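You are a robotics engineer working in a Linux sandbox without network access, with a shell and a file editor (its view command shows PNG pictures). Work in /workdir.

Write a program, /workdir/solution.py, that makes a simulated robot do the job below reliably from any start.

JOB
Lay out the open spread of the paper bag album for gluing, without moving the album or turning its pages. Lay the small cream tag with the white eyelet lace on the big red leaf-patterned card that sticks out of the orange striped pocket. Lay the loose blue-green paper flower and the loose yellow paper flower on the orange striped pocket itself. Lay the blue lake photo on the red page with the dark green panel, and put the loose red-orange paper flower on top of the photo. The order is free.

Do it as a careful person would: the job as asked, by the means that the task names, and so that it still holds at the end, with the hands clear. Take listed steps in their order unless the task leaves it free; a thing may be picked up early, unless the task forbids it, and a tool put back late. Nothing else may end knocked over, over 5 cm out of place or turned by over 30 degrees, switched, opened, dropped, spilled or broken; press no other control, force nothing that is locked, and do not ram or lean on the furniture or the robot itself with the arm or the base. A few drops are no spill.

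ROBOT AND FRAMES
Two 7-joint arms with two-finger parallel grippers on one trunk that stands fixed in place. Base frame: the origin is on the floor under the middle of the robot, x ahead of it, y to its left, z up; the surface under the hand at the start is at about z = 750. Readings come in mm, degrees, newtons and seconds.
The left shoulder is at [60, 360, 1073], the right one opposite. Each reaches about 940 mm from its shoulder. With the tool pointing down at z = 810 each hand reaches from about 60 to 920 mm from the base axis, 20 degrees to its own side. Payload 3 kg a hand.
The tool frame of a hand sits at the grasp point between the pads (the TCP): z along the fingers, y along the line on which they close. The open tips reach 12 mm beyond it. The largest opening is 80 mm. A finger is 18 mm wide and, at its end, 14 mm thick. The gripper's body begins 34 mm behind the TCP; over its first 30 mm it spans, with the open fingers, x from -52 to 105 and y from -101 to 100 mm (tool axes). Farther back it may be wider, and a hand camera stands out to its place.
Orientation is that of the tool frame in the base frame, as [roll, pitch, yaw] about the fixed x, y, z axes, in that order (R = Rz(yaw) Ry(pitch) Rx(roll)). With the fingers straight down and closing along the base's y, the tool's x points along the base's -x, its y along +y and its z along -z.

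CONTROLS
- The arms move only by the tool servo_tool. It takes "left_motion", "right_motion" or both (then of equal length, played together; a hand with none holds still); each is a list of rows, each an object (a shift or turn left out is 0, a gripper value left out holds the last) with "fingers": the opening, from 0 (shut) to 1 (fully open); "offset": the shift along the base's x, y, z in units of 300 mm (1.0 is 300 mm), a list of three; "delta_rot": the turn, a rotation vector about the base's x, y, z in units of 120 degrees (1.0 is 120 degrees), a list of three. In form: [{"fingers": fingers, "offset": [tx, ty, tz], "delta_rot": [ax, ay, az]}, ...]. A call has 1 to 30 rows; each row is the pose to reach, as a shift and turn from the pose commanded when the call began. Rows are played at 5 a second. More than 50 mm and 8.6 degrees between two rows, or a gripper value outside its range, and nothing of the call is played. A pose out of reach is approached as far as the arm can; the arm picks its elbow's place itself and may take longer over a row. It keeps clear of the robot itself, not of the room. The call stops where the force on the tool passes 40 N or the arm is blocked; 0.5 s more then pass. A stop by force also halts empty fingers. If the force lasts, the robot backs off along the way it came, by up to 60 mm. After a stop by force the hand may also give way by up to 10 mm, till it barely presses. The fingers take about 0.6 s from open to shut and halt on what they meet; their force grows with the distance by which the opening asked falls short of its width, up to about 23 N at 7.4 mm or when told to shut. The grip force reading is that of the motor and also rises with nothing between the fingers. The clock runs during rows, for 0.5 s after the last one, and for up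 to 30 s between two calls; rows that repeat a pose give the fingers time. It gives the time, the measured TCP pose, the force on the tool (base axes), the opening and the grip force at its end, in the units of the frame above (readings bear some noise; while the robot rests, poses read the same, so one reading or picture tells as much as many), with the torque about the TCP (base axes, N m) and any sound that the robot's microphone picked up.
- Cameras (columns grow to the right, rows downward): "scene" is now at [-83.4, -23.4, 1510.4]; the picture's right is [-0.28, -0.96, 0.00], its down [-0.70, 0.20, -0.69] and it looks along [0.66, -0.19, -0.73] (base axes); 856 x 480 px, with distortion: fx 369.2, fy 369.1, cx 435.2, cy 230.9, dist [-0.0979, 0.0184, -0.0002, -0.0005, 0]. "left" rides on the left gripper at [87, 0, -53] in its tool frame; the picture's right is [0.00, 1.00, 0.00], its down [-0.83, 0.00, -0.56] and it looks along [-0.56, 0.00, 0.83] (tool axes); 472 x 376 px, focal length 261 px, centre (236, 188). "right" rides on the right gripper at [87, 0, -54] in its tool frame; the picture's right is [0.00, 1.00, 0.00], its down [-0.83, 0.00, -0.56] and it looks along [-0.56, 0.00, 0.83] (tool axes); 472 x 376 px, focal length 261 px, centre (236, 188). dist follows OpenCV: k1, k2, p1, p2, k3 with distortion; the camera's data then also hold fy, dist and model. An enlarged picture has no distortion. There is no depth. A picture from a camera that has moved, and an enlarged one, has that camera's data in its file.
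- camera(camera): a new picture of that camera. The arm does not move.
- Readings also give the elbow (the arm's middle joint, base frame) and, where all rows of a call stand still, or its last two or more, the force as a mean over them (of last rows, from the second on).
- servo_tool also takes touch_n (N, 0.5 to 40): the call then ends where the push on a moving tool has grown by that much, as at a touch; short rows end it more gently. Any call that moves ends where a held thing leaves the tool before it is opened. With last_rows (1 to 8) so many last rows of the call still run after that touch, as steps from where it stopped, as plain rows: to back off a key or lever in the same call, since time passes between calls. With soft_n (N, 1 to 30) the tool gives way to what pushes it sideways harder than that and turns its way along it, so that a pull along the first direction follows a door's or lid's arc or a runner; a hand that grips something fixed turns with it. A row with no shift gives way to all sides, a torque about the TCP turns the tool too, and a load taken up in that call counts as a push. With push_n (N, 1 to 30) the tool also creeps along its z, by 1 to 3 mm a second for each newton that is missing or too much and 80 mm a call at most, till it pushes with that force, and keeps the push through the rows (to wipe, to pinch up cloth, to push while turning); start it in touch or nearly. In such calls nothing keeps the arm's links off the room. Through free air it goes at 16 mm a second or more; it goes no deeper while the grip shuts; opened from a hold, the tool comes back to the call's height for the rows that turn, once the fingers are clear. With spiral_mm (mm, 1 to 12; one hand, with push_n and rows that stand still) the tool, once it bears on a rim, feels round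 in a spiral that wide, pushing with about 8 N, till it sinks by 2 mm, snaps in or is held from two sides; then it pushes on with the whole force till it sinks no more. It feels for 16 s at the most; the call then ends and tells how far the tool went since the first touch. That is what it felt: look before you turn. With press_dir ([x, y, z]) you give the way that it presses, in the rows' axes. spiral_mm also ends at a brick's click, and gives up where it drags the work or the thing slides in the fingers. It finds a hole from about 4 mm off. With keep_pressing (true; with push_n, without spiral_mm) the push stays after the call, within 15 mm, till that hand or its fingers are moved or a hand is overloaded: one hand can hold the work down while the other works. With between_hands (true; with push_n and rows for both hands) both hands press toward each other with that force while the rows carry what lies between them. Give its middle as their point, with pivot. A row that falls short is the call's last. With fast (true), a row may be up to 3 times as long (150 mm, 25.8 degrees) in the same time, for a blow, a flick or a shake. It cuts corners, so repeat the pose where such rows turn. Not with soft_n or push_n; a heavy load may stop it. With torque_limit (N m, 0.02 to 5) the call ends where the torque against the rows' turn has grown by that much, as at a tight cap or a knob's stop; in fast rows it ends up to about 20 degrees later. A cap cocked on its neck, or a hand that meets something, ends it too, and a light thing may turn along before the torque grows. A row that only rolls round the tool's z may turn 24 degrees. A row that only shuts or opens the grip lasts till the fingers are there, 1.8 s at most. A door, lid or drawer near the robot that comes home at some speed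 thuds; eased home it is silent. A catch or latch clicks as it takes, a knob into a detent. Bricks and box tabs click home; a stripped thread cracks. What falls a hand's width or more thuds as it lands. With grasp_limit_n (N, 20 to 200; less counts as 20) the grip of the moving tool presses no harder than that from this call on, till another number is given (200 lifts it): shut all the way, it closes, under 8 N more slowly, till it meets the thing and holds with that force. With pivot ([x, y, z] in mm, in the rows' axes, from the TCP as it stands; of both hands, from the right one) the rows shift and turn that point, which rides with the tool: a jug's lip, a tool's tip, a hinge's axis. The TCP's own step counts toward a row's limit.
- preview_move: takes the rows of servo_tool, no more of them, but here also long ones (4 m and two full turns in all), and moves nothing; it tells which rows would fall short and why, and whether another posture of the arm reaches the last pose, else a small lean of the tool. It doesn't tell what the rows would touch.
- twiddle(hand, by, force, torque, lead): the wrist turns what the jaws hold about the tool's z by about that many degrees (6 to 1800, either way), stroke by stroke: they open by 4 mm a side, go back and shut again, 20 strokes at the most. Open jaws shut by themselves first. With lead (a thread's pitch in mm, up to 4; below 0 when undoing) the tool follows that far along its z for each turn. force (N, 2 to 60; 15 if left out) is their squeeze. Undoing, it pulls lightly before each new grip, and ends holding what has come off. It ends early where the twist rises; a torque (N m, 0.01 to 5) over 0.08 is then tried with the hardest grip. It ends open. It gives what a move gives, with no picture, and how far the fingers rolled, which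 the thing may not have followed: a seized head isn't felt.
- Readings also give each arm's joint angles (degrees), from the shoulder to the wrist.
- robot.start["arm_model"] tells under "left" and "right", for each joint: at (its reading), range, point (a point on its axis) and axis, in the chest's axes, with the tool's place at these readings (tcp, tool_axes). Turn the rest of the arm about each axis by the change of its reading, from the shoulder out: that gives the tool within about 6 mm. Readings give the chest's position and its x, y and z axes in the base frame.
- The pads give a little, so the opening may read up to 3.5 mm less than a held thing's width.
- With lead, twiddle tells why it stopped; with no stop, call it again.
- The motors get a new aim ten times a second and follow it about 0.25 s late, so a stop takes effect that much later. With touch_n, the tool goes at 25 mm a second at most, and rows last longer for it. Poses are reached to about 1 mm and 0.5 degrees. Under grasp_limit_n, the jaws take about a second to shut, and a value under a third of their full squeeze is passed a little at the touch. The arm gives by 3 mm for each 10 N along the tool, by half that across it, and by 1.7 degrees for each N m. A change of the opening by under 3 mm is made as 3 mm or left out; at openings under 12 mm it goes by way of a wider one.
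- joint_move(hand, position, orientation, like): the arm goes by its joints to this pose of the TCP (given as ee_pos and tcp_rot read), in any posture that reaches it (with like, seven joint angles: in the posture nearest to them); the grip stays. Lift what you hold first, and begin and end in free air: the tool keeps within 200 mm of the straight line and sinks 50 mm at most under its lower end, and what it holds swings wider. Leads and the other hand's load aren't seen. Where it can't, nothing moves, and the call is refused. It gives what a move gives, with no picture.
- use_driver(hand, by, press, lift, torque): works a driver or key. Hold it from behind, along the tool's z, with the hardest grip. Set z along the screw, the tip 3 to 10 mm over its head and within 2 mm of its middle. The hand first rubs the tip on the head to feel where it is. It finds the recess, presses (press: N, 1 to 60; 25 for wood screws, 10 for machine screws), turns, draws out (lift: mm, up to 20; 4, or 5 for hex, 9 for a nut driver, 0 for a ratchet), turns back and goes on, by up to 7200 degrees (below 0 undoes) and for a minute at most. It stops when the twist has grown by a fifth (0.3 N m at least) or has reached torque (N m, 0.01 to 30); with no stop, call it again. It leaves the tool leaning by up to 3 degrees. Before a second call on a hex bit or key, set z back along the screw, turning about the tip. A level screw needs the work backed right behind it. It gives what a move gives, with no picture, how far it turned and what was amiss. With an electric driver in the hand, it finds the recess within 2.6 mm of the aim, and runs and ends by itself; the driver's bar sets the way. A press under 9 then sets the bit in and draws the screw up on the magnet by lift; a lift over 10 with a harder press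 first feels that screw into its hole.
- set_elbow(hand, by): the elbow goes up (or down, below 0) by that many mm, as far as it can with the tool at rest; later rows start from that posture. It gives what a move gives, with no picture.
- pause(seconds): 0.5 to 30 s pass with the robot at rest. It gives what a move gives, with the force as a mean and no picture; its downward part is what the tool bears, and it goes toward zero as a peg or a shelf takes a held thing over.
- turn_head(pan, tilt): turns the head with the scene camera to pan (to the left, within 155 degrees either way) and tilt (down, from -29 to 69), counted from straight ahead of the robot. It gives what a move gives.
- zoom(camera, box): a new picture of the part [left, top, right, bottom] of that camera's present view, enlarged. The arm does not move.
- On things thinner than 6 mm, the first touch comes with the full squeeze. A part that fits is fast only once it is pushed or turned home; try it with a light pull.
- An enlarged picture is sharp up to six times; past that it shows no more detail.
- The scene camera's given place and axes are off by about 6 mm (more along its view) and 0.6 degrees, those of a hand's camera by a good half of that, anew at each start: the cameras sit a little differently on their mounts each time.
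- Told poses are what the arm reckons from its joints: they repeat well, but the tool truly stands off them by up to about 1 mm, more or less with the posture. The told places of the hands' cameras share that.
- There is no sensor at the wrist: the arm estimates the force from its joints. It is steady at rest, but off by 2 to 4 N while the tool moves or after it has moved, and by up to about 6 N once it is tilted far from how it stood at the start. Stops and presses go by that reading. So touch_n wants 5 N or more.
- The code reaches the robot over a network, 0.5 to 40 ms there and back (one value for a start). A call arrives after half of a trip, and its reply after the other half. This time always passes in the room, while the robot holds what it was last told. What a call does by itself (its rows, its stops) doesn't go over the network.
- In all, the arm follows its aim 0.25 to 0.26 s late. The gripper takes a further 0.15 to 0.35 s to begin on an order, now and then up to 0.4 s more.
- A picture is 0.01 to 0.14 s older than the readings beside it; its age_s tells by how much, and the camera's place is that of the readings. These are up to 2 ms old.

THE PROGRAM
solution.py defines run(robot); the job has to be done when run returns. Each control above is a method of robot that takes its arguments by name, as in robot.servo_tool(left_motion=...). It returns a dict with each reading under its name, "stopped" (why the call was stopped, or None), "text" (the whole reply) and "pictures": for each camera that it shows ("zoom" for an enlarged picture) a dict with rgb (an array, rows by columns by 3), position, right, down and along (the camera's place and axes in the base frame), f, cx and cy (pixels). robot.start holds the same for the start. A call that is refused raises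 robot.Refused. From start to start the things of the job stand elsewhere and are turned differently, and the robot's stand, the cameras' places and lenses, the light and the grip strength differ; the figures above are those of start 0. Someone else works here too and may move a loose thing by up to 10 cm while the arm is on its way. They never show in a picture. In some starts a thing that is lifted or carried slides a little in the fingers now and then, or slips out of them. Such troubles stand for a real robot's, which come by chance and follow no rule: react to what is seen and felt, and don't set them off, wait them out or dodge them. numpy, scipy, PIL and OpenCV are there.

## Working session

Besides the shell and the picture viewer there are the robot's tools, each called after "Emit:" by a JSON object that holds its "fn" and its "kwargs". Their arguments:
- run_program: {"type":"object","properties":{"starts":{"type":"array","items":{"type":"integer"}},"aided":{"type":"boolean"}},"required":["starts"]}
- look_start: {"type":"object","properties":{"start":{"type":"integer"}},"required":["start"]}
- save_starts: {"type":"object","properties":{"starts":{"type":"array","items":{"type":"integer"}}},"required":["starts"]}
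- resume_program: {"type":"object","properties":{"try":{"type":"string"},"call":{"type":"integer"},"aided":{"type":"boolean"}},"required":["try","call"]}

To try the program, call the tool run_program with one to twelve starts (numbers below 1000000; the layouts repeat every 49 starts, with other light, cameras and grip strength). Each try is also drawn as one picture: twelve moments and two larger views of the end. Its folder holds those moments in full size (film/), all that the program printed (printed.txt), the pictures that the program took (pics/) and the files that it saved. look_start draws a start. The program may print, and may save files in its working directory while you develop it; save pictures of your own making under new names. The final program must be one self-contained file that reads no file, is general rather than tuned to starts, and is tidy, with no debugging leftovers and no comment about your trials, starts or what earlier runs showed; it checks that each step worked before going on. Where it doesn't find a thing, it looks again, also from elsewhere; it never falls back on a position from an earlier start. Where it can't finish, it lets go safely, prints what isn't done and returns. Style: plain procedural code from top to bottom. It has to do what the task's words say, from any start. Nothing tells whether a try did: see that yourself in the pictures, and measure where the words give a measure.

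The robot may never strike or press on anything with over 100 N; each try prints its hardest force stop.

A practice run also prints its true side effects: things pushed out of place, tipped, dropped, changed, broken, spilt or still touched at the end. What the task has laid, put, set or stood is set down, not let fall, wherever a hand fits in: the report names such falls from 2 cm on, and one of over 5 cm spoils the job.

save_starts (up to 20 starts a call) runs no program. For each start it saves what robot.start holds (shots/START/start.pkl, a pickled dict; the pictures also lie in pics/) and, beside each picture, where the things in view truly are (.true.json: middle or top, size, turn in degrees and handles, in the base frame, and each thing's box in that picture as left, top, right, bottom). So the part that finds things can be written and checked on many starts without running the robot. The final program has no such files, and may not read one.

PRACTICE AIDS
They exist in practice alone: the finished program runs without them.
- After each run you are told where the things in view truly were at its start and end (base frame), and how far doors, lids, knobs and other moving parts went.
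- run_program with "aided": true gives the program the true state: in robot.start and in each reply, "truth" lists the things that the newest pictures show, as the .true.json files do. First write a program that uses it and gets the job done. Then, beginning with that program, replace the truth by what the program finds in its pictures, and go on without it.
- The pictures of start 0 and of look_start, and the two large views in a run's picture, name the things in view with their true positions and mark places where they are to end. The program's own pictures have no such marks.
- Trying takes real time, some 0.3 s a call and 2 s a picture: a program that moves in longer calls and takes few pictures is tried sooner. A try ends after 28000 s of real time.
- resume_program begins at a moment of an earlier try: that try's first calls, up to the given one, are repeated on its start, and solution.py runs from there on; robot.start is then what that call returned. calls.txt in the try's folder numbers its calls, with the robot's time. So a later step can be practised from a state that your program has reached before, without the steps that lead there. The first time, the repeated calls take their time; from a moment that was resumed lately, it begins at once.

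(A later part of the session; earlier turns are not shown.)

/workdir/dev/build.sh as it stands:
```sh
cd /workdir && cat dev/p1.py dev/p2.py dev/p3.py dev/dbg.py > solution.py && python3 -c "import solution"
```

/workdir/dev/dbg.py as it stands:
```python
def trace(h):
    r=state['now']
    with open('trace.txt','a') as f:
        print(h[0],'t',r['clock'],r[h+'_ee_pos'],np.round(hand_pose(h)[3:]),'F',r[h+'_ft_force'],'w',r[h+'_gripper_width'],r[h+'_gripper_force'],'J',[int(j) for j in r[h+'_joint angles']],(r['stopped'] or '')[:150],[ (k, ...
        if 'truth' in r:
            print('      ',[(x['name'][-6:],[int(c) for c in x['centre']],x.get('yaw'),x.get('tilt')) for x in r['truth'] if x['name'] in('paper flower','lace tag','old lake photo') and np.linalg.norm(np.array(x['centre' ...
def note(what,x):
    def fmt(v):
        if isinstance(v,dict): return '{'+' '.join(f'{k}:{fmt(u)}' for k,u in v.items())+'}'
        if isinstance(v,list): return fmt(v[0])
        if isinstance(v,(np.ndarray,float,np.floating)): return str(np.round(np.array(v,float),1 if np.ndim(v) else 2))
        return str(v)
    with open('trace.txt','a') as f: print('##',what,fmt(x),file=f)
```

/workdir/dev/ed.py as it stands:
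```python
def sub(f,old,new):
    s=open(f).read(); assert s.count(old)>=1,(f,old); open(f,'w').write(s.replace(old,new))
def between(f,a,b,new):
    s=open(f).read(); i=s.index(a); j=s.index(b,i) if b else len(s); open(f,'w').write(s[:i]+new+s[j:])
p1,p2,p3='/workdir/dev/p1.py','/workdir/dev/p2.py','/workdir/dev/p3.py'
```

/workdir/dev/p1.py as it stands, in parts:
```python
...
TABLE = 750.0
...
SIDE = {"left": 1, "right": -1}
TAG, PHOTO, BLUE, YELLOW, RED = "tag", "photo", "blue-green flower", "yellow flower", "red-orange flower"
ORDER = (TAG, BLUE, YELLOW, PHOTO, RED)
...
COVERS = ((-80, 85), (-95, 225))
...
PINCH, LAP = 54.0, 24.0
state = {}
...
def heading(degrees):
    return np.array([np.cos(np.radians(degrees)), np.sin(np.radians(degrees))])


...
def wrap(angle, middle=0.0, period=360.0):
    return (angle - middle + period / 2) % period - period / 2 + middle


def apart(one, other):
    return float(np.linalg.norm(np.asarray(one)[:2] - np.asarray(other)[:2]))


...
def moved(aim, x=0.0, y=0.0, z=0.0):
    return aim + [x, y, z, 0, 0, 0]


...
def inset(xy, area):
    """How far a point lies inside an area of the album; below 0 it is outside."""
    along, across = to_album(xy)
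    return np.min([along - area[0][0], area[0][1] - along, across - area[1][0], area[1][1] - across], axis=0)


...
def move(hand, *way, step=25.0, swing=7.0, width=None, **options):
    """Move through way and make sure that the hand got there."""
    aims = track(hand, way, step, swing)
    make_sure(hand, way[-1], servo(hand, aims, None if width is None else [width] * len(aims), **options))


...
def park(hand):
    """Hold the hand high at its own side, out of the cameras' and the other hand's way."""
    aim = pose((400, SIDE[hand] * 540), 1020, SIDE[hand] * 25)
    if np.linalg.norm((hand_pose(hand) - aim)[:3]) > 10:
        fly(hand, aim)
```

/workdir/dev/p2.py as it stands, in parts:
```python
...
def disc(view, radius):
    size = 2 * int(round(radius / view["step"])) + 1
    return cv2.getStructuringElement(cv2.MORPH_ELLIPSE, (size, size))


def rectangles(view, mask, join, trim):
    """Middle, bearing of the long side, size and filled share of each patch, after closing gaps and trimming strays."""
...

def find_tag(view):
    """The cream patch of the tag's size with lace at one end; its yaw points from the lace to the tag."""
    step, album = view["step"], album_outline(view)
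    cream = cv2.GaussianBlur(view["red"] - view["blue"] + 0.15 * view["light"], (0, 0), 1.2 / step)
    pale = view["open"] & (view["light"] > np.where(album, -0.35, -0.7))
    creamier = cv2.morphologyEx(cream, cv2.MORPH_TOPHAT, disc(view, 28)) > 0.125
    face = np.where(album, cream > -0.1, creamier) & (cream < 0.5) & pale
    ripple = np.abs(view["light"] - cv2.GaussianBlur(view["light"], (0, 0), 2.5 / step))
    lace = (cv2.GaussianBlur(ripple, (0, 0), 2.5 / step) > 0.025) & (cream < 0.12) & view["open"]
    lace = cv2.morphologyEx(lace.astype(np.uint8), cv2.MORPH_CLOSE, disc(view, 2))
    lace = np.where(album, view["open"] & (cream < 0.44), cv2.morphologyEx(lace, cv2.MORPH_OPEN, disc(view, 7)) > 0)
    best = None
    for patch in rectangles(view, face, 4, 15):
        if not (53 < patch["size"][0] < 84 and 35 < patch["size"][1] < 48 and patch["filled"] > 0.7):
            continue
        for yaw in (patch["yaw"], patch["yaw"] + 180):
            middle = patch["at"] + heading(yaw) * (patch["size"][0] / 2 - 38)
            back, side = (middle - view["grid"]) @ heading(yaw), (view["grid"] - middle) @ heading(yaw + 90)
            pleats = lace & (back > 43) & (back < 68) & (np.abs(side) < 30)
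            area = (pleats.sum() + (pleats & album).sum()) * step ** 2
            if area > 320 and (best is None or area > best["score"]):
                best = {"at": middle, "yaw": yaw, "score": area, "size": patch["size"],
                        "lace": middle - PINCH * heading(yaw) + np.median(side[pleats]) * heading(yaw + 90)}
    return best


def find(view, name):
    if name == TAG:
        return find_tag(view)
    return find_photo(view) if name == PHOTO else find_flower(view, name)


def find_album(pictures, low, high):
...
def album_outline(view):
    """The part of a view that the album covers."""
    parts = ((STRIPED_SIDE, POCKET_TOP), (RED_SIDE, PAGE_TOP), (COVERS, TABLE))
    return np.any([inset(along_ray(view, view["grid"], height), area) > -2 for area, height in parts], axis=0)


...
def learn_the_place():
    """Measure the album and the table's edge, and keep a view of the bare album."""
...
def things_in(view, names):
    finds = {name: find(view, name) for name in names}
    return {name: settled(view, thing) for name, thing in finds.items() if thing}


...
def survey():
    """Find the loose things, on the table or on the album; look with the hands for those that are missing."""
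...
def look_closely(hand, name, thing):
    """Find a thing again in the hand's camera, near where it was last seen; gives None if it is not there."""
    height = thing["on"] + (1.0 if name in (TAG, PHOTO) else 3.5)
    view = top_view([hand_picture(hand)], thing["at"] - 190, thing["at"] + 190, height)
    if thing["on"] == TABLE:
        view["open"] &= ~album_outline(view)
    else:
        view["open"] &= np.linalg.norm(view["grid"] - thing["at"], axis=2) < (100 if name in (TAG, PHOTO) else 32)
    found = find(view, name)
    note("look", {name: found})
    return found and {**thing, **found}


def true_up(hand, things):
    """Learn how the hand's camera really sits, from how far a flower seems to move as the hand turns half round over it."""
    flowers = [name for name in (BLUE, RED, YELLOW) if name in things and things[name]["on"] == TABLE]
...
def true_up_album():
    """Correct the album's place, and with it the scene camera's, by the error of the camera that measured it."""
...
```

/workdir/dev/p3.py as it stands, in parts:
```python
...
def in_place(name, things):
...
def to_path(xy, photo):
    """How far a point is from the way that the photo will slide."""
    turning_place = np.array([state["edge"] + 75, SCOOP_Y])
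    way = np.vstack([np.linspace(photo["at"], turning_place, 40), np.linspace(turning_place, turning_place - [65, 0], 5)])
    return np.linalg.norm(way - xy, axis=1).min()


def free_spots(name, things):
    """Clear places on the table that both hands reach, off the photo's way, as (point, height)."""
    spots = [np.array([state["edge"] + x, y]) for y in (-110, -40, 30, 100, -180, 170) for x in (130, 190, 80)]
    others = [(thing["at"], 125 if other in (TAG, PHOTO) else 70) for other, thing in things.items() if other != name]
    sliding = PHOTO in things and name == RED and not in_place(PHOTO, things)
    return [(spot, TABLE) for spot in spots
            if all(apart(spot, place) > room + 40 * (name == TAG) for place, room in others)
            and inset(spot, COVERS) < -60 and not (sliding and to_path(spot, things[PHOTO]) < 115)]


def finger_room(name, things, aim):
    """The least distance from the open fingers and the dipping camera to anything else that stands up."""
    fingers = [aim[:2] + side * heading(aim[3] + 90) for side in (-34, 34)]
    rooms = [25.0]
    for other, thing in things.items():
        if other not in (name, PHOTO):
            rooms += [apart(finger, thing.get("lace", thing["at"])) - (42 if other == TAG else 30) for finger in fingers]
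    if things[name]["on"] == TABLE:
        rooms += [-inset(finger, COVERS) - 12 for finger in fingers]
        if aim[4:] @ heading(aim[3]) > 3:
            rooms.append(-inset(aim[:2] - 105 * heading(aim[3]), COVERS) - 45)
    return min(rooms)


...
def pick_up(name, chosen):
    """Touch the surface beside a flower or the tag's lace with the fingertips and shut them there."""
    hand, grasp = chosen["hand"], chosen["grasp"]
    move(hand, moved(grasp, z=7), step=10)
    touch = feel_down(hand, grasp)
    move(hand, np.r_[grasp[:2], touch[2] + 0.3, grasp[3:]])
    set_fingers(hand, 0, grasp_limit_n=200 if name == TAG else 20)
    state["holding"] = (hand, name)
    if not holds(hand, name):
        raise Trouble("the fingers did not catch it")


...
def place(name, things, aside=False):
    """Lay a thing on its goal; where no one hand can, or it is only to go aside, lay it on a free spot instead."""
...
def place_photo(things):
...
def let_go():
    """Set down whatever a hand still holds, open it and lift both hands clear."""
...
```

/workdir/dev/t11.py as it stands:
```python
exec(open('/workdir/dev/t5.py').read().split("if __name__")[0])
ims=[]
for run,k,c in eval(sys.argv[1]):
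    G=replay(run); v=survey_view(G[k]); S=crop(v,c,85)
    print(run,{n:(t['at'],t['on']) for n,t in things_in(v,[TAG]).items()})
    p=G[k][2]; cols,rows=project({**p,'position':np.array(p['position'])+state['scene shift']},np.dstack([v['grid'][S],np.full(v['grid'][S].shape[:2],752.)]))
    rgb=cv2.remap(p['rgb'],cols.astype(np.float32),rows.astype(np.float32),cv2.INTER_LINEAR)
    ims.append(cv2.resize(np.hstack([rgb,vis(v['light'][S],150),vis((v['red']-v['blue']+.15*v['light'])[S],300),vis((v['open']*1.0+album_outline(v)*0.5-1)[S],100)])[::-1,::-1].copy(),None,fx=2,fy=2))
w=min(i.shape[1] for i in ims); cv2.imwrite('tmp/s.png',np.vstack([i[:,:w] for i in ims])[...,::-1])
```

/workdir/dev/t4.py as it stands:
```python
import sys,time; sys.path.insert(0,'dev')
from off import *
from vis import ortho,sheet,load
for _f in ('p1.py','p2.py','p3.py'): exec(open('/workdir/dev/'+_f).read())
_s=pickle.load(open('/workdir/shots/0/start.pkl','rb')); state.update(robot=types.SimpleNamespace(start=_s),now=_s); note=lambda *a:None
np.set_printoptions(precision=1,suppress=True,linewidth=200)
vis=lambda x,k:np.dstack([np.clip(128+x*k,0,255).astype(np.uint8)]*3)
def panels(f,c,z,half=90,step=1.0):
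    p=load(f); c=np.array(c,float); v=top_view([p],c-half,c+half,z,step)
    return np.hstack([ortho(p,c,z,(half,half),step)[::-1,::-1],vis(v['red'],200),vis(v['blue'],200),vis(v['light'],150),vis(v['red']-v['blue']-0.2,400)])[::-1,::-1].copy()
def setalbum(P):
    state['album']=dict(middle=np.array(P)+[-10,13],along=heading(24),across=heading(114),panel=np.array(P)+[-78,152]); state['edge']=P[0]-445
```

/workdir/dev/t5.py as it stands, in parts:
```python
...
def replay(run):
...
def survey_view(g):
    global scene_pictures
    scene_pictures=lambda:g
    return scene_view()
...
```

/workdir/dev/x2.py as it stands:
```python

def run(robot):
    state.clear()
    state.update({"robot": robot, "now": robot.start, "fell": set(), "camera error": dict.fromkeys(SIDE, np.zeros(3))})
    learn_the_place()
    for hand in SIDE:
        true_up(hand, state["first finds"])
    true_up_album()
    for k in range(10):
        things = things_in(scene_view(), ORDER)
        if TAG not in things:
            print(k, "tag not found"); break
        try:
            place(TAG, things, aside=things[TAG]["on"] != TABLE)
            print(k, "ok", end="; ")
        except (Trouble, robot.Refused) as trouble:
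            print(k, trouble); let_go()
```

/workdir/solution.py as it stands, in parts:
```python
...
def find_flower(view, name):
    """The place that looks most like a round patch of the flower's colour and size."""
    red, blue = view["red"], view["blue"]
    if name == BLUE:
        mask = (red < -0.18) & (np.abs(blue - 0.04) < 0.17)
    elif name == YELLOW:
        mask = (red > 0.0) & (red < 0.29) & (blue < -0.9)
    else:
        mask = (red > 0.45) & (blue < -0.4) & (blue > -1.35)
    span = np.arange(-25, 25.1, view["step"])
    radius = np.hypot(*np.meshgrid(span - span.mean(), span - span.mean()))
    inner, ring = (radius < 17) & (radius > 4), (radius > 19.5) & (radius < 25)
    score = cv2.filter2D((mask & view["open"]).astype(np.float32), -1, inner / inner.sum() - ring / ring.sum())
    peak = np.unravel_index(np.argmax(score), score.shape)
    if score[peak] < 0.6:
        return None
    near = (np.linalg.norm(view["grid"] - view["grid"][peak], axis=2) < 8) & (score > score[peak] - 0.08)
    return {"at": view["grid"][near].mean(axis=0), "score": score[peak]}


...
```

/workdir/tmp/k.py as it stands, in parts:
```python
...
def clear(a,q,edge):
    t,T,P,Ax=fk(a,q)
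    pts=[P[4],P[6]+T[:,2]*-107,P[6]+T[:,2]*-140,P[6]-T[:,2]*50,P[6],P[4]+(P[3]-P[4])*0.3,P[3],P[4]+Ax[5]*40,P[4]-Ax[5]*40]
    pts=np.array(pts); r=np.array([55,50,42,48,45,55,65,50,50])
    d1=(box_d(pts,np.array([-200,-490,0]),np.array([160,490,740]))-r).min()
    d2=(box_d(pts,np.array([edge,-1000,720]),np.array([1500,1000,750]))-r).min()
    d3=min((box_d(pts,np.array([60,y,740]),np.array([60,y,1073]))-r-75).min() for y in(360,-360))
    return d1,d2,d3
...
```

Emit:
{"fn": "run_program", "kwargs": {"starts": [6,19], "aided": true}}

```text
start 6: the program ran to its end; ended at 115 s after 63 calls; force stops 0; side effects: none; picture: runs/026_start6/film.png
truly, at the start (base frame, mm): paper flower middle [651.0, 251.0, 752.0], turned -51.0 degrees; striped album page middle [860.0, -33.0, 782.0], turned to -0.0 degrees (shut 0.0, open 180.0); lace tag middle [452.0, -77.0, 751.0], turned 107.0 degrees; floral pull-out card middle [904.0, -112.0, 784.0], turned -66.0 degrees; old lake photo middle [508.0, 292.0, 750.0], turned 99.0 degrees; red album page middle [794.0, 113.0, 766.0], turned to 180.5 degrees (shut 0.0, open 180.0); paper flower middle [498.0, -209.0, 752.0], turned -32.0 degrees; paper flower middle [544.0, 17.0, 752.0], turned -62.0 degrees; chipboard card middle [745.0, 345.0, 750.0], turned -87.0 degrees; album tie middle [809.0, -157.0, 753.0]; album tie middle [793.0, 231.0, 752.0]; journal card middle [785.0, 129.0, 766.0], turned 114.0 degrees; album tie middle [828.0, -180.0, 753.0]; album tie middle [812.0, 223.0, 752.0]; album cover middle [792.0, 113.0, 756.0], turned to 180.5 degrees (shut 0.0, open 180.0); grid craft mat middle [859.0, -179.0, 751.0], turned -90.0 degrees
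truly, at the end (base frame, mm): paper flower middle [651.0, 251.0, 752.0], turned -51.0 degrees; striped album page middle [860.0, -33.0, 782.0], turned to -0.0 degrees (shut 0.0, open 180.0); lace tag middle [553.0, -110.0, 751.0], turned -158.0 degrees; floral pull-out card middle [905.0, -114.0, 784.0], turned -65.0 degrees; old lake photo middle [508.0, 292.0, 750.0], turned 99.0 degrees; red album page middle [794.0, 113.0, 766.0], turned to 180.5 degrees (shut 0.0, open 180.0); paper flower middle [498.0, -209.0, 752.0], turned -32.0 degrees; paper flower middle [544.0, 17.0, 752.0], turned -62.0 degrees; colored pencil middle [535.0, 734.0, 753.0], turned -117.0 degrees; colored pencil middle [548.0, 801.0, 753.0], turned -103.0 degrees; rubber stamp middle [725.0, -475.0, 764.0], turned -84.0 degrees; embosser crank middle [747.0, -740.0, 867.0], turned to 0.0 degrees (shut 0.0, open 1800.0); torn blotted tag middle [728.0, 615.0, 750.0], turned -76.0 degrees; chipboard offcut middle [542.0, -848.0, 752.0], turned -42.0 degrees; colored pencil middle [556.0, 844.0, 753.0], turned -97.0 degrees; chipboard tag middle [735.0, 480.0, 750.0], turned -2.0 degrees
truly, parts that move: striped album page turns from 0 (shut) to 180 (open) degrees: -0 at the start, -0 to -0 on the way, -0 at the end; red album page turns from 0 (shut) to 180 (open) degrees: 180.5 at the start, 180.5 to 180.5 on the way, 180.5 at the end; album cover turns from 0 (shut) to 180 (open) degrees: 180.5 at the start, 180.5 to 180.5 on the way, 180.5 at the end; olive album page turns from 0 (shut) to 180 (open) degrees: -0 at the start, -0 to -0 on the way, -0 at the end; brown album page turns from 0 (shut) to 180 (open) degrees: -0 at the start, -0 to -0 on the way, -0 at the end; embosser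 crank turns from 0 (shut) to 1800 (open) degrees: 0 at the start, 0 to 0 on the way, 0 at the end
0 ok; 1 ok; 2 tag not found

start 19: the program ran to its end; ended at 75 s after 65 calls; force stops 0; side effects: none; picture: runs/026_start19/film.png
truly, at the start (base frame, mm): paper flower middle [429.0, 90.0, 752.0], turned -77.0 degrees; striped album page middle [760.0, -33.0, 782.0], turned to -0.0 degrees (shut 0.0, open 180.0); lace tag middle [501.0, -78.0, 751.0], turned -7.0 degrees; floral pull-out card middle [804.0, -112.0, 784.0], turned -66.0 degrees; old lake photo middle [510.0, 152.0, 750.0], turned -85.0 degrees; red album page middle [694.0, 113.0, 766.0], turned to 180.5 degrees (shut 0.0, open 180.0); paper flower middle [383.0, -77.0, 752.0], turned -136.0 degrees; paper flower middle [488.0, -142.0, 752.0], turned 30.0 degrees; chipboard card middle [645.0, 345.0, 750.0], turned -87.0 degrees; album tie middle [693.0, 231.0, 752.0]; album tie middle [712.0, 223.0, 752.0]; journal card middle [685.0, 129.0, 766.0], turned 114.0 degrees; rubber stamp middle [625.0, -475.0, 764.0], turned -84.0 degrees; chipboard card middle [740.0, 350.0, 750.0], turned -94.0 degrees; album cover middle [692.0, 113.0, 756.0], turned to 180.5 degrees (shut 0.0, open 180.0); rubber stamp middle [685.0, -472.0, 764.0], turned -95.0 degrees
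truly, at the end (base frame, mm): paper flower middle [429.0, 90.0, 752.0], turned -77.0 degrees; striped album page middle [760.0, -33.0, 782.0], turned to -0.0 degrees (shut 0.0, open 180.0); lace tag middle [789.0, -93.0, 786.0], turned -165.0 degrees; floral pull-out card middle [804.0, -112.0, 784.0], turned -66.0 degrees; old lake photo middle [510.0, 152.0, 750.0], turned -85.0 degrees; red album page middle [694.0, 113.0, 766.0], turned to 180.5 degrees (shut 0.0, open 180.0); paper flower middle [383.0, -77.0, 752.0], turned -136.0 degrees; paper flower middle [488.0, -142.0, 752.0], turned 30.0 degrees; colored pencil middle [435.0, 734.0, 753.0], turned -117.0 degrees; rubber stamp middle [625.0, -475.0, 764.0], turned -84.0 degrees; embosser crank middle [647.0, -740.0, 867.0], turned to 0.0 degrees (shut 0.0, open 1800.0); torn blotted tag middle [628.0, 615.0, 750.0], turned -76.0 degrees; chipboard tag middle [635.0, 480.0, 750.0], turned -2.0 degrees; colored pencil middle [448.0, 801.0, 753.0], turned -103.0 degrees; rubber stamp middle [685.0, -472.0, 764.0], turned -95.0 degrees; colored pencil middle [456.0, 844.0, 753.0], turned -97.0 degrees
truly, parts that move: striped album page turns from 0 (shut) to 180 (open) degrees: -0 at the start, -0 to -0 on the way, -0 at the end; red album page turns from 0 (shut) to 180 (open) degrees: 180.5 at the start, 180.5 to 180.5 on the way, 180.5 at the end; album cover turns from 0 (shut) to 180 (open) degrees: 180.5 at the start, 180.5 to 180.5 on the way, 180.5 at the end; embosser crank turns from 0 (shut) to 1800 (open) degrees: 0 at the start, 0 to 0 on the way, 0 at the end; olive album page turns from 0 (shut) to 180 (open) degrees: -0 at the start, -0 to -0 on the way, -0 at the end; brown album page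 turns from 0 (shut) to 180 (open) degrees: -0 at the start, -0 to -0 on the way, -0 at the end
0 ok; 1 neither hand can move the tag
2 neither hand can move the tag
3 neither hand can move the tag
4 neither hand can move the tag
5 neither hand can move the tag
6 neither hand can move the tag
7 neither hand can move the tag
8 neither hand can move the tag
9 neither hand can move the tag
```

```bash
cd /workdir && cat dev/t8.py | head -30; cat dev/t9.py; for d in runs/0{19,20,23,24}_*; do n=$(grep -c "^## look {tag:None" $d/trace.txt); m=$(grep -m1 "^## survey" $d/trace.txt | grep -c "^## survey {tag"); echo -n "${d#runs/}:$n/$m "; done; python3 dev/t11.py "[('026_start6',-1,(553,-110)),('026_start6',0,(452,-77))]"
```

```text
exec(open('/workdir/dev/t4.py').read())
import glob
def tagpanels(f,c,z=751,half=80):
    p=load(f); c=np.array(c,float); v=top_view([p],c-half,c+half,z); print(f,find_tag(v))
    cream=cv2.GaussianBlur(v["red"] - v["blue"] + 0.15 * v["light"], (0, 0), 1.2)
    ripple = cv2.GaussianBlur(np.abs(v["light"] - cv2.GaussianBlur(v["light"], (0, 0), 2.5)),(0,0),2.5)
    face=(cream>0.11)&(cream<0.44)&(v['light']>-0.7)
    return np.hstack([ortho(p,c,z,(half,half),1)[::-1,::-1],vis(cream-0.11,500),vis(v['light'],150),vis(ripple-0.025,3000),vis(face*1.0,100)])[::-1,::-1].copy()
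if __name__=='__main__':
    setalbum(eval(sys.argv[1])); c=eval(sys.argv[2])
    sheet([tagpanels(f,c) for f in sys.argv[3:]],1,'tmp/s.png',1000)
exec(open('/workdir/dev/t5.py').read().split("if __name__")[0])
for run in sys.argv[1:]:
    G=replay(run); t=state['first finds'].get(TAG); o=[]
    o.append(''.join(n[0] for n in state['first finds'])+' last:'+''.join(f"{n[0]}{int(x['on'])-750} " for n,x in things_in(survey_view(G[-1]),ORDER).items()))
    for f in sorted(glob.glob(f'runs/{run}/pics/*.png')):
        if 'zoom' in f or 'scene' in f or '000_' in f: continue
        p=load(f); hand_picture=lambda h:p
        if (26 if run>'019' else 0)<int(f.split('/')[-1][:3])<52 and np.linalg.norm(np.array(p['position'][:2])-t['lace'])<100 and p['position'][2]<950:
            r=look_closely('right',TAG,t); o.append(f.split('/')[-1][:3]+(f" {np.round(r['at'])} {r['yaw']:.0f} {r['size'][0]:.0f}" if r else ' None'))
    print(run,*o,sep=' | ')
019_start15:0/1 019_start4:0/1 019_start6:3/1 019_start9:0/1 020_start10:1/1 020_start2:0/1 020_start3:0/1 020_start5:1/1 020_start7:1/1 020_start8:0/1 023_start12:0/1 023_start14:0/1 023_start16:0/1 023_start19:1/1 023_start21:0/1 023_start27:0/1 024_start13:0/1 024_start17:0/1 024_start18:0/1 024_start20:0/1 024_start22:0/1 024_start23:0/1 024_start24:1/1 024_start25:0/1 024_start26:0/1 024_start28:1/1 024_start29:0/1 026_start6 {}
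026_start6 {'tag': (array([459.3, -83.3]), 750.0)}
```

View /workdir/tmp/s.png

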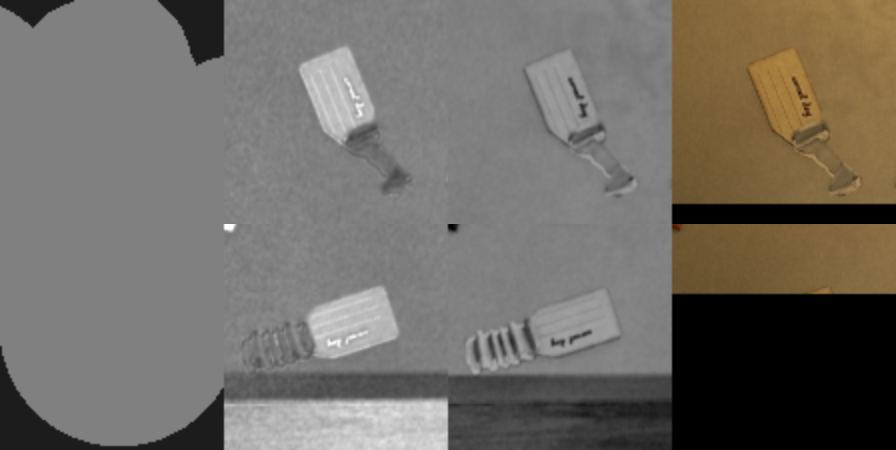

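```bash
cd /workdir && python3 - <<'E'
exec(open('dev/ed.py').read())
between(p2,'def find_tag(view):','def find(view, name):','''def find_tag(view):
    """The cream patch of the tag's size with the most lace at one end; its yaw points from the lace to the tag.

    Pleats tell it from other tags at first; handling may flatten them, so they are not asked for once it is known.
    """
    step, album = view["step"], album_outline(view)
    cream = cv2.GaussianBlur(view["red"] - view["blue"] + 0.15 * view["light"], (0, 0), 1.2 / step)
    pale = view["open"] & (view["light"] > np.where(album, -0.35, -0.7))
    creamier = cv2.morphologyEx(cream, cv2.MORPH_TOPHAT, disc(view, 28)) > 0.125
    face = np.where(album, cream > -0.1, creamier) & (cream < 0.5) & pale
    ripple = np.abs(view["light"] - cv2.GaussianBlur(view["light"], (0, 0), 2.5 / step))
    rippled = (cv2.GaussianBlur(ripple, (0, 0), 2.5 / step) > 0.025) & (cream < 0.12)
    lace = np.where(album, cream < 0.44, rippled) & view["open"]
    pleats = cv2.morphologyEx(lace.astype(np.uint8), cv2.MORPH_CLOSE, disc(view, 2))
    pleats = np.where(album, lace, cv2.morphologyEx(pleats, cv2.MORPH_OPEN, disc(view, 7)) > 0)
    weight = (pleats + 0.15 * lace) * step ** 2
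    found = []
    for patch in rectangles(view, face, 4, 15):
        if not (53 < patch["size"][0] < 84 and 35 < patch["size"][1] < 48 and patch["filled"] > 0.7):
            continue
        for yaw in (patch["yaw"], patch["yaw"] + 180):
            middle = patch["at"] + heading(yaw) * (patch["size"][0] / 2 - 38)
            back, side = (middle - view["grid"]) @ heading(yaw), (view["grid"] - middle) @ heading(yaw + 90)
            end = (back > 43) & (back < 68) & (np.abs(side) < 30)
            aside = (weight * side)[end].sum() / (weight[end].sum() + 1)
            found.append({"at": middle, "yaw": yaw, "score": weight[end].sum(), "size": patch["size"],
                          "lace": middle - PINCH * heading(yaw) + aside * heading(yaw + 90)})
    least = 0 if TAG in state["handled"] else 360
    return max((one for one in found if one["score"] >= least), key=lambda one: one["score"], default=None)


''')
sub(p3,'''    hand, grasp = chosen["hand"], chosen["grasp"]
    move(hand, moved(grasp, z=7), step=10)
''','''    hand, grasp = chosen["hand"], chosen["grasp"]
    state["handled"].add(name)
    move(hand, moved(grasp, z=7), step=10)
''')
between(p3,'def free_spots(name, things):','def finger_room(','''def free_spots(name, things):
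    """Clear places on the table that both hands reach, off the photo's way, as (point, height)."""
    spots = [np.array([state["edge"] + x, y]) for y in (-110, -40, 30, 100, -180, 170, -250)
             for x in (130, 190, 240 if name == TAG else 80)]
    others = [(thing["at"], 115 if other in (TAG, PHOTO) else 70) for other, thing in things.items() if other != name]
    sliding = PHOTO in things and things[PHOTO]["on"] == TABLE
    return [(spot, TABLE) for spot in spots
            if all(apart(spot, place) > room + 25 * (name == TAG) for place, room in others)
            and inset(spot, COVERS) < -70 and not (sliding and name == RED and to_path(spot, things[PHOTO]) < 115)]


''')
between(p3,'def run(robot):',None,'''def run(robot):
    state.clear()
    state.update({"robot": robot, "now": robot.start, "handled": set(), "fell": set(),
                  "camera error": dict.fromkeys(SIDE, np.zeros(3))})
    undone, tries, failures = list(ORDER), dict.fromkeys(ORDER, 0), dict.fromkeys(ORDER, 0)
    try:
        learn_the_place()
        for hand in SIDE:
            true_up(hand, state["first finds"])
        true_up_album()
        while True:
            things = survey()
            undone = [name for name in ORDER if not in_place(name, things) or name in state["fell"] - {PHOTO}]
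            due = [name for name in undone if name in things and tries[name] < 10 and (name != RED or PHOTO not in undone)]
            if not due:
                break
            name = min(due, key=lambda name: failures[name] // 2)
            tries[name] += 1
            try:
                if name == PHOTO:
                    place_photo(things)
                else:
                    place(name, things)
            except (Trouble, robot.Refused) as trouble:
                print("%s: %s" % (name, trouble))
                failures[name] += 1
                let_go()
        park("left")
        park("right")
    except (Trouble, robot.Refused) as trouble:
        print("Stopped: %s" % trouble)
        let_go()
    print("Not done: " + ", ".join(undone) if undone else "All five things lie in their places.")
''')
sub('dev/t4.py',"now=_s);","now=_s,handled=set());")
sub('dev/x2.py','"fell": set(),','"fell": set(), "handled": set(),')
E
cat > dev/t12.py <<'E'
exec(open('/workdir/dev/t5.py').read().split("if __name__")[0])
def show(t): return t and f"{np.round(t['at'])} y{t['yaw']:.0f} s{t['score']:.0f} L{t['size'][0]:.0f} on{t['on']:.0f}"
for run in sys.argv[1:]:
    state['handled']=set(); G=replay(run); a=state['first finds'].get(TAG); state['handled']={TAG}
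    print(run[4:],show(a),'|',show(things_in(survey_view(G[-1]),[TAG]).get(TAG)))
E
python3 dev/t12.py 026_start6 025_start71 025_start78 025_start61 $(ls runs | grep "^02[034]_")
```

```text
start6 [459. -83.] y-72 s1289 L62 on750 | [ 560. -115.] y23 s150 L59 on750
start71 [496. -77.] y219 s1043 L69 on750 | [ 833. -104.] y4 s0 L73 on785
start78 [ 474. -221.] y166 s1069 L69 on750 | None
start61 [512.  -3.] y-11 s1032 L58 on750 | None
start10 [ 550. -295.] y104 s1028 L68 on750 | [828. -90.] y20 s388 L79 on785
start2 [ 499. -119.] y73 s999 L66 on750 | [ 842. -148.] y7 s427 L61 on785
start3 [ 438. -275.] y-48 s1012 L58 on750 | [847. -57.] y18 s507 L75 on785
start5 [ 475. -389.] y153 s1066 L69 on750 | [779. -89.] y34 s437 L71 on785
start7 [ 463. -440.] y-38 s1061 L58 on750 | [834. -61.] y9 s375 L75 on785
start8 [ 439. -168.] y-31 s1037 L59 on750 | [ 831. -103.] y16 s313 L74 on785
start12 [511. -13.] y-11 s1058 L59 on750 | [ 879. -114.] y10 s518 L76 on785
start14 [ 572. -275.] y176 s1047 L68 on750 | [872. -59.] y16 s546 L75 on785
start16 [ 450. -286.] y90 s992 L66 on750 | [882. -39.] y37 s732 L79 on785
start19 [486. -75.] y174 s1082 L72 on750 | [790. -96.] y16 s655 L68 on785
start21 [ 464. -412.] y-22 s1076 L59 on750 | [838. -98.] y13 s326 L73 on785
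start27 [ 586. -287.] y50 s1020 L62 on750 | [868. -63.] y25 s484 L73 on785
start13 [ 435. -258.] y-22 s1092 L59 on750 | [835. -95.] y17 s691 L72 on785
start17 [ 567. -308.] y37 s1013 L60 on750 | [ 837. -103.] y14 s442 L61 on785
start18 [ 494. -489.] y-45 s1014 L57 on750 | [839. -93.] y9 s655 L64 on785
start20 [529. -90.] y235 s1009 L67 on750 | [ 866. -110.] y18 s598 L74 on785
start22 [515. -79.] y220 s1017 L67 on750 | [851. -82.] y33 s719 L65 on785
start23 [ 572. -179.] y99 s1043 L68 on750 | [851. -95.] y16 s458 L71 on785
start24 [ 400. -368.] y94 s1047 L67 on750 | [ 840. -141.] y22 s378 L73 on785
start25 [ 488. -187.] y126 s1064 L70 on750 | [326. 626.] y-90 s391 L78 on750
start26 [ 449. -348.] y180 s1017 L69 on750 | [822. -97.] y21 s453 L77 on785
start28 [ 630. -145.] y9 s1043 L58 on750 | [860. -95.] y8 s411 L76 on785
start29 [ 488. -212.] y167 s1069 L70 on750 | [857. -30.] y10 s683 L73 on785
```

```bash
cd /workdir && python3 - <<'E'
exec(open('dev/ed.py').read())
sub(p2,'''    weight = (pleats + 0.15 * lace) * step ** 2
''','''    weight = (pleats + np.where(album, 1, 0.15) * lace) * step ** 2
''')
sub(p2,'''        if not (53 < patch["size"][0] < 84 and 35 < patch["size"][1] < 48 and patch["filled"] > 0.7):
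            continue
''','''        length, width = patch["size"]
        if not (53 < length < 84 and 35 < width < 48 and patch["filled"] > 0.7 and patch["at"][0] > state["edge"]):
            continue
''')
sub(p2,'(patch["size"][0] / 2 - 38)','(length / 2 - 38)')
sub(p2,'else 360','else 400')
sub(p2,'''    peak = np.unravel_index(np.argmax(score), score.shape)
''','''    score[view["grid"][..., 0] < state["edge"] - 10] = 0
    peak = np.unravel_index(np.argmax(score), score.shape)
''')
E
python3 dev/t12.py 024_start25; sh dev/build.sh; cat dev/x2.py >> solution.py; python3 -c "import solution"
```

```text
start25 [ 488. -187.] y126 s1064 L70 on750 | [833. -55.] y21 s680 L77 on785
```

Emit:
{"fn": "run_program", "kwargs": {"starts": [6,19], "aided": true}}

```text
start 6: the program ran to its end; ended at 317 s after 185 calls; force stops 0; side effects: none; picture: runs/027_start6/film.png
truly, at the start (base frame, mm): paper flower middle [651.0, 251.0, 752.0], turned -51.0 degrees; striped album page middle [860.0, -33.0, 782.0], turned to -0.0 degrees (shut 0.0, open 180.0); lace tag middle [452.0, -77.0, 751.0], turned 107.0 degrees; floral pull-out card middle [904.0, -112.0, 784.0], turned -66.0 degrees; old lake photo middle [508.0, 292.0, 750.0], turned 99.0 degrees; red album page middle [794.0, 113.0, 766.0], turned to 180.5 degrees (shut 0.0, open 180.0); paper flower middle [498.0, -209.0, 752.0], turned -32.0 degrees; paper flower middle [544.0, 17.0, 752.0], turned -62.0 degrees; chipboard card middle [745.0, 345.0, 750.0], turned -87.0 degrees; album tie middle [809.0, -157.0, 753.0]; album tie middle [793.0, 231.0, 752.0]; journal card middle [785.0, 129.0, 766.0], turned 114.0 degrees; album tie middle [828.0, -180.0, 753.0]; album tie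 middle [812.0, 223.0, 752.0]; album cover middle [792.0, 113.0, 756.0], turned to 180.5 degrees (shut 0.0, open 180.0); grid craft mat middle [859.0, -179.0, 751.0], turned -90.0 degrees
truly, at the end (base frame, mm): paper flower middle [651.0, 251.0, 752.0], turned -51.0 degrees; striped album page middle [860.0, -33.0, 782.0], turned to -0.0 degrees (shut 0.0, open 180.0); lace tag middle [876.0, -133.0, 780.0], turned 178.0 degrees; floral pull-out card middle [906.0, -130.0, 776.0], turned -69.0 degrees; old lake photo middle [508.0, 292.0, 750.0], turned 99.0 degrees; red album page middle [794.0, 113.0, 766.0], turned to 180.5 degrees (shut 0.0, open 180.0); paper flower middle [498.0, -209.0, 752.0], turned -32.0 degrees; paper flower middle [544.0, 17.0, 752.0], turned -62.0 degrees; colored pencil middle [535.0, 734.0, 753.0], turned -117.0 degrees; colored pencil middle [548.0, 801.0, 753.0], turned -103.0 degrees; rubber stamp middle [725.0, -475.0, 764.0], turned -84.0 degrees; embosser crank middle [747.0, -740.0, 867.0], turned to 0.0 degrees (shut 0.0, open 1800.0); torn blotted tag middle [728.0, 615.0, 750.0], turned -76.0 degrees; chipboard offcut middle [542.0, -848.0, 752.0], turned -42.0 degrees; colored pencil middle [556.0, 844.0, 753.0], turned -97.0 degrees; chipboard tag middle [735.0, 480.0, 750.0], turned -2.0 degrees
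truly, parts that move: striped album page turns from 0 (shut) to 180 (open) degrees: -0 at the start, -0 to -0 on the way, -0 at the end; red album page turns from 0 (shut) to 180 (open) degrees: 180.5 at the start, 180.5 to 180.5 on the way, 180.5 at the end; album cover turns from 0 (shut) to 180 (open) degrees: 180.5 at the start, 180.5 to 180.5 on the way, 180.5 at the end; olive album page turns from 0 (shut) to 180 (open) degrees: -0 at the start, -0 to -0 on the way, -0 at the end; brown album page turns from 0 (shut) to 180 (open) degrees: -0 at the start, -0 to -0 on the way, -0 at the end; embosser crank turns from 0 (shut) to 1800 (open) degrees: 0 at the start, 0 to 0 on the way, 0 at the end
0 ok; 1 ok; 2 ok; 3 ok; 4 ok; 5 ok; 6 ok; 7 ok; 8 ok; 9 neither hand can move the tag

start 19: the program ran to its end; ended at 454 s after 257 calls; force stops 0; side effects: none; picture: runs/027_start19/film.png
truly, at the start (base frame, mm): paper flower middle [429.0, 90.0, 752.0], turned -77.0 degrees; striped album page middle [760.0, -33.0, 782.0], turned to -0.0 degrees (shut 0.0, open 180.0); lace tag middle [501.0, -78.0, 751.0], turned -7.0 degrees; floral pull-out card middle [804.0, -112.0, 784.0], turned -66.0 degrees; old lake photo middle [510.0, 152.0, 750.0], turned -85.0 degrees; red album page middle [694.0, 113.0, 766.0], turned to 180.5 degrees (shut 0.0, open 180.0); paper flower middle [383.0, -77.0, 752.0], turned -136.0 degrees; paper flower middle [488.0, -142.0, 752.0], turned 30.0 degrees; chipboard card middle [645.0, 345.0, 750.0], turned -87.0 degrees; album tie middle [693.0, 231.0, 752.0]; album tie middle [712.0, 223.0, 752.0]; journal card middle [685.0, 129.0, 766.0], turned 114.0 degrees; rubber stamp middle [625.0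, -475.0, 764.0], turned -84.0 degrees; chipboard card middle [740.0, 350.0, 750.0], turned -94.0 degrees; album cover middle [692.0, 113.0, 756.0], turned to 180.5 degrees (shut 0.0, open 180.0); rubber stamp middle [685.0, -472.0, 764.0], turned -95.0 degrees
truly, at the end (base frame, mm): paper flower middle [429.0, 90.0, 752.0], turned -77.0 degrees; striped album page middle [760.0, -33.0, 782.0], turned to -0.0 degrees (shut 0.0, open 180.0); lace tag middle [790.0, -96.0, 786.0], turned -169.0 degrees; floral pull-out card middle [804.0, -112.0, 784.0], turned -66.0 degrees; old lake photo middle [510.0, 152.0, 750.0], turned -85.0 degrees; red album page middle [694.0, 113.0, 766.0], turned to 180.5 degrees (shut 0.0, open 180.0); paper flower middle [383.0, -77.0, 752.0], turned -136.0 degrees; paper flower middle [488.0, -142.0, 752.0], turned 30.0 degrees; eyelet lace middle [734.0, -113.0, 792.0], its own corners [[760.0, -90.0, 795.0], [703.0, -105.0, 789.0], [707.0, -134.0, 795.0], [752.0, -117.0, 796.0]], 56% lying open; olive album page middle [757.0, -33.0, 773.0], turned to -0.0 degrees (shut 0.0, open 180.0); album tie middle [709.0, -157.0, 753.0]; brown album page middle [758.0, -33.0, 764.0], turned to -0.0 degrees (shut 0.0, open 180.0); album tie middle [728.0, -180.0, 753.0]; grid craft mat middle [759.0, -179.0, 751.0], turned -90.0 degrees; paper bag album middle [756.0, -30.0, 767.0], turned -66.0 degrees; album cover middle [692.0, 113.0, 756.0], turned to 180.5 degrees (shut 0.0, open 180.0)
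truly, parts that move: striped album page turns from 0 (shut) to 180 (open) degrees: -0 at the start, -0 to -0 on the way, -0 at the end; red album page turns from 0 (shut) to 180 (open) degrees: 180.5 at the start, 180.5 to 180.5 on the way, 180.5 at the end; album cover turns from 0 (shut) to 180 (open) degrees: 180.5 at the start, 180.5 to 180.5 on the way, 180.5 at the end; embosser crank turns from 0 (shut) to 1800 (open) degrees: 0 at the start, 0 to 0 on the way, 0 at the end; olive album page turns from 0 (shut) to 180 (open) degrees: -0 at the start, -0 to -0 on the way, -0 at the end; brown album page turns from 0 (shut) to 180 (open) degrees: -0 at the start, -0 to -0 on the way, -0 at the end
0 ok; 1 it does not stay in one place
2 it does not stay in one place
3 it does not stay in one place
4 it does not stay in one place
5 it does not stay in one place
6 it does not stay in one place
7 it does not stay in one place
8 it does not stay in one place
9 it does not stay in one place
```

```bash
cd /workdir && grep "^## look {tag\|^## plan" runs/027_start19/trace.txt | sed -n 1,14p | cut -c1-120; for d in runs/0{19,20,23,24}_*; do grep -B1 -A1 "^## look {tag" $d/trace.txt | grep "^## look" | sed 's/.*at:\[\([^]]*\)\] yaw:\([-0-9.]*\) score:\([0-9]*\).*size:\[ *\([0-9]*\).*/\1 y\2 s\3 L\4/; s/.*None.*/None/' | tr '\n' '|' | cut -c1-150; done | tr -s ' ' | head -27
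```

```text
## plan {hand:right grasp:[542.7 -82.2 763.  174.3  -0.    0. ] release:[796.2 -97.4 895.   19.6   0.    0. ] cost:0.0}
## look {tag:{at:[499.2 -77.6] yaw:173.66 score:1077.55 size:[59.9 40.2] lace:[552.9 -82.8]}}
## look {tag:None}
## look {tag:{at:[499.6 -77.6] yaw:172.87 score:1077.55 size:[59.5 40.2] lace:[553.4 -82.8]}}
## plan {hand:right grasp:[ 743.  -115.7  798.    10.     0.     0. ] release:[494.8 -35.2 860.   36.8   0.    0. ] cost
## look {tag:{at:[803.4 -93.3] yaw:190.3 score:1456.0 size:[61.7 40.2] lace:[855.9 -80.3]}}
## look {tag:None}
## look {tag:{at:[787.5 -96.7] yaw:11.31 score:836.0 size:[72.2 40. ] lace:[ 735.9 -113.9]}}
## look {tag:{at:[798.1 -95. ] yaw:190.89 score:980.0 size:[67.3 39.5] lace:[850.4 -81. ]}}
## look {tag:{at:[803.9 -93.5] yaw:190.89 score:1562.0 size:[61.  40.3] lace:[856.4 -80.3]}}
## look {tag:None}
## look {tag:{at:[787.6 -96.3] yaw:10.89 score:838.0 size:[71.8 39.8] lace:[ 735.9 -113.6]}}
## look {tag:{at:[798.1 -95.2] yaw:191.31 score:1092.0 size:[66.9 39.4] lace:[850.5 -81.6]}}
## plan {hand:right grasp:[ 743.1 -115.6  798.    10.6    0.     0. ] release:[494.8 -35.2 860.   36.8   0.    0. ] cost
 498.7 -141.5 y241.39 s894 L64| 503.1 -133.7 y243.43 s955 L55|
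 527.1 -118.5 y-45.0 s909 L59| 527.2 -119.6 y-45.0 s946 L55|
452.7 -78.4 y-72.35 s1194 L59|445.1 -61.3 y-45.0 s963 L52|None|453.6 -78.6 y-74.74 s1138 L59|None|None|452.9 -78.1 y-71.57 s1208 L58|454.3 -81.1 y-75.
 517.5 -215.6 y85.6 s915 L60| 517.3 -215. y84.29 s989 L55|
 555. -299.5 y105.52 s870 L56|None| 554.9 -300.2 y104.04 s865 L56|
 498.6 -120.4 y72.65 s925 L59| 498.8 -118.5 y71.57 s1064 L54|
 444.4 -280.3 y-45.0 s914 L59| 445.3 -280.8 y-47.49 s998 L54|
 460.6 -388.6 y153.43 s951 L62|None| 461.4 -389. y153.43 s938 L62|
 473.4 -441.5 y-38.16 s896 L58|None| 473.2 -441.5 y-38.66 s904 L58|
 442.1 -164.1 y-30.96 s913 L59| 440.7 -163. y-30.96 s968 L54|
509.3 -9. y-10.78 s939 L59|506.6 -7.7 y-11.31 s943 L54|
 569.4 -277.3 y180.0 s938 L60| 564.4 -277.3 y180.0 s989 L56|
 456.1 -276. y90.0 s961 L62| 456.1 -269. y90.0 s1085 L59|
499.4 -77.4 y173.29 s943 L59|None|499.7 -77.5 y173.29 s937 L59|
 467.7 -407.4 y-21.8 s891 L57| 466.7 -407.6 y-21.04 s1054 L53|
 590.8 -287.6 y48.37 s904 L59| 592. -287.4 y49.4 s995 L55|
 434.4 -260.1 y-21.04 s1028 L59| 434. -260.1 y-20.56 s978 L54|
 569.3 -310.4 y34.99 s916 L60| 570.6 -310.6 y36.87 s965 L55|
 498.6 -486. y-41.63 s910 L59| 498.5 -486. y-41.19 s1065 L54|
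533.6 -93.5 y236.31 s912 L59|536.7 -89.2 y236.31 s1121 L65|
495.8 -82. y218.66 s953 L61|492.6 -87.2 y219.47 s1053 L59|
 570.4 -177.5 y98.13 s929 L60| 570.9 -176. y98.13 s1066 L53|
 392. -370.7 y93.37 s1123 L60|None| 391. -371.7 y90.0 s1226 L59|
 499.5 -183.3 y126.87 s924 L59| 499.7 -182.7 y132.51 s959 L53|
 449.6 -346.5 y175.91 s910 L57| 451.8 -345.7 y176.42 s974 L53|
 633.7 -148.5 y7.13 s906 L57|None| 633.3 -148.6 y8.75 s910 L57|
 475.8 -214.7 y165.96 s961 L61| 470.4 -212.2 y164.74 s1023 L67|
```

```bash
cd /workdir && python3 - <<'E'
exec(open('dev/ed.py').read())
sub(p2,'''    note("look", {name: found})
    return found and {**thing, **found}
''','''    note("look", {name: found})
    # The card's pale leaves can pass for lace at the tag's other end.
    if found and name == TAG and thing["on"] != TABLE and abs(wrap(found["yaw"] - thing["yaw"])) > 90:
        return None
    return found and {**thing, **found}
''')
E
sh dev/build.sh; cat > dev/judge.py <<'E'
"""Judge aided runs from the last truths in their traces (place on the album, height)."""
import sys,glob,re,ast,numpy as np
for d in sorted(glob.glob('/workdir/runs/'+sys.argv[1]+'*')):
    T=open(d+'/trace.txt').read()
    print(d.split('/')[-1], 'stops',T.count('passed its limit'),'looks None',T.count(':None}'),'cal',T.count('## camera error'),'surveys',T.count('## survey'),open(d+'/printed.txt').read().replace('All five things lie in their places.','OK').replace('\n','; ')[:300])
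E
```

```text
(no output)
```

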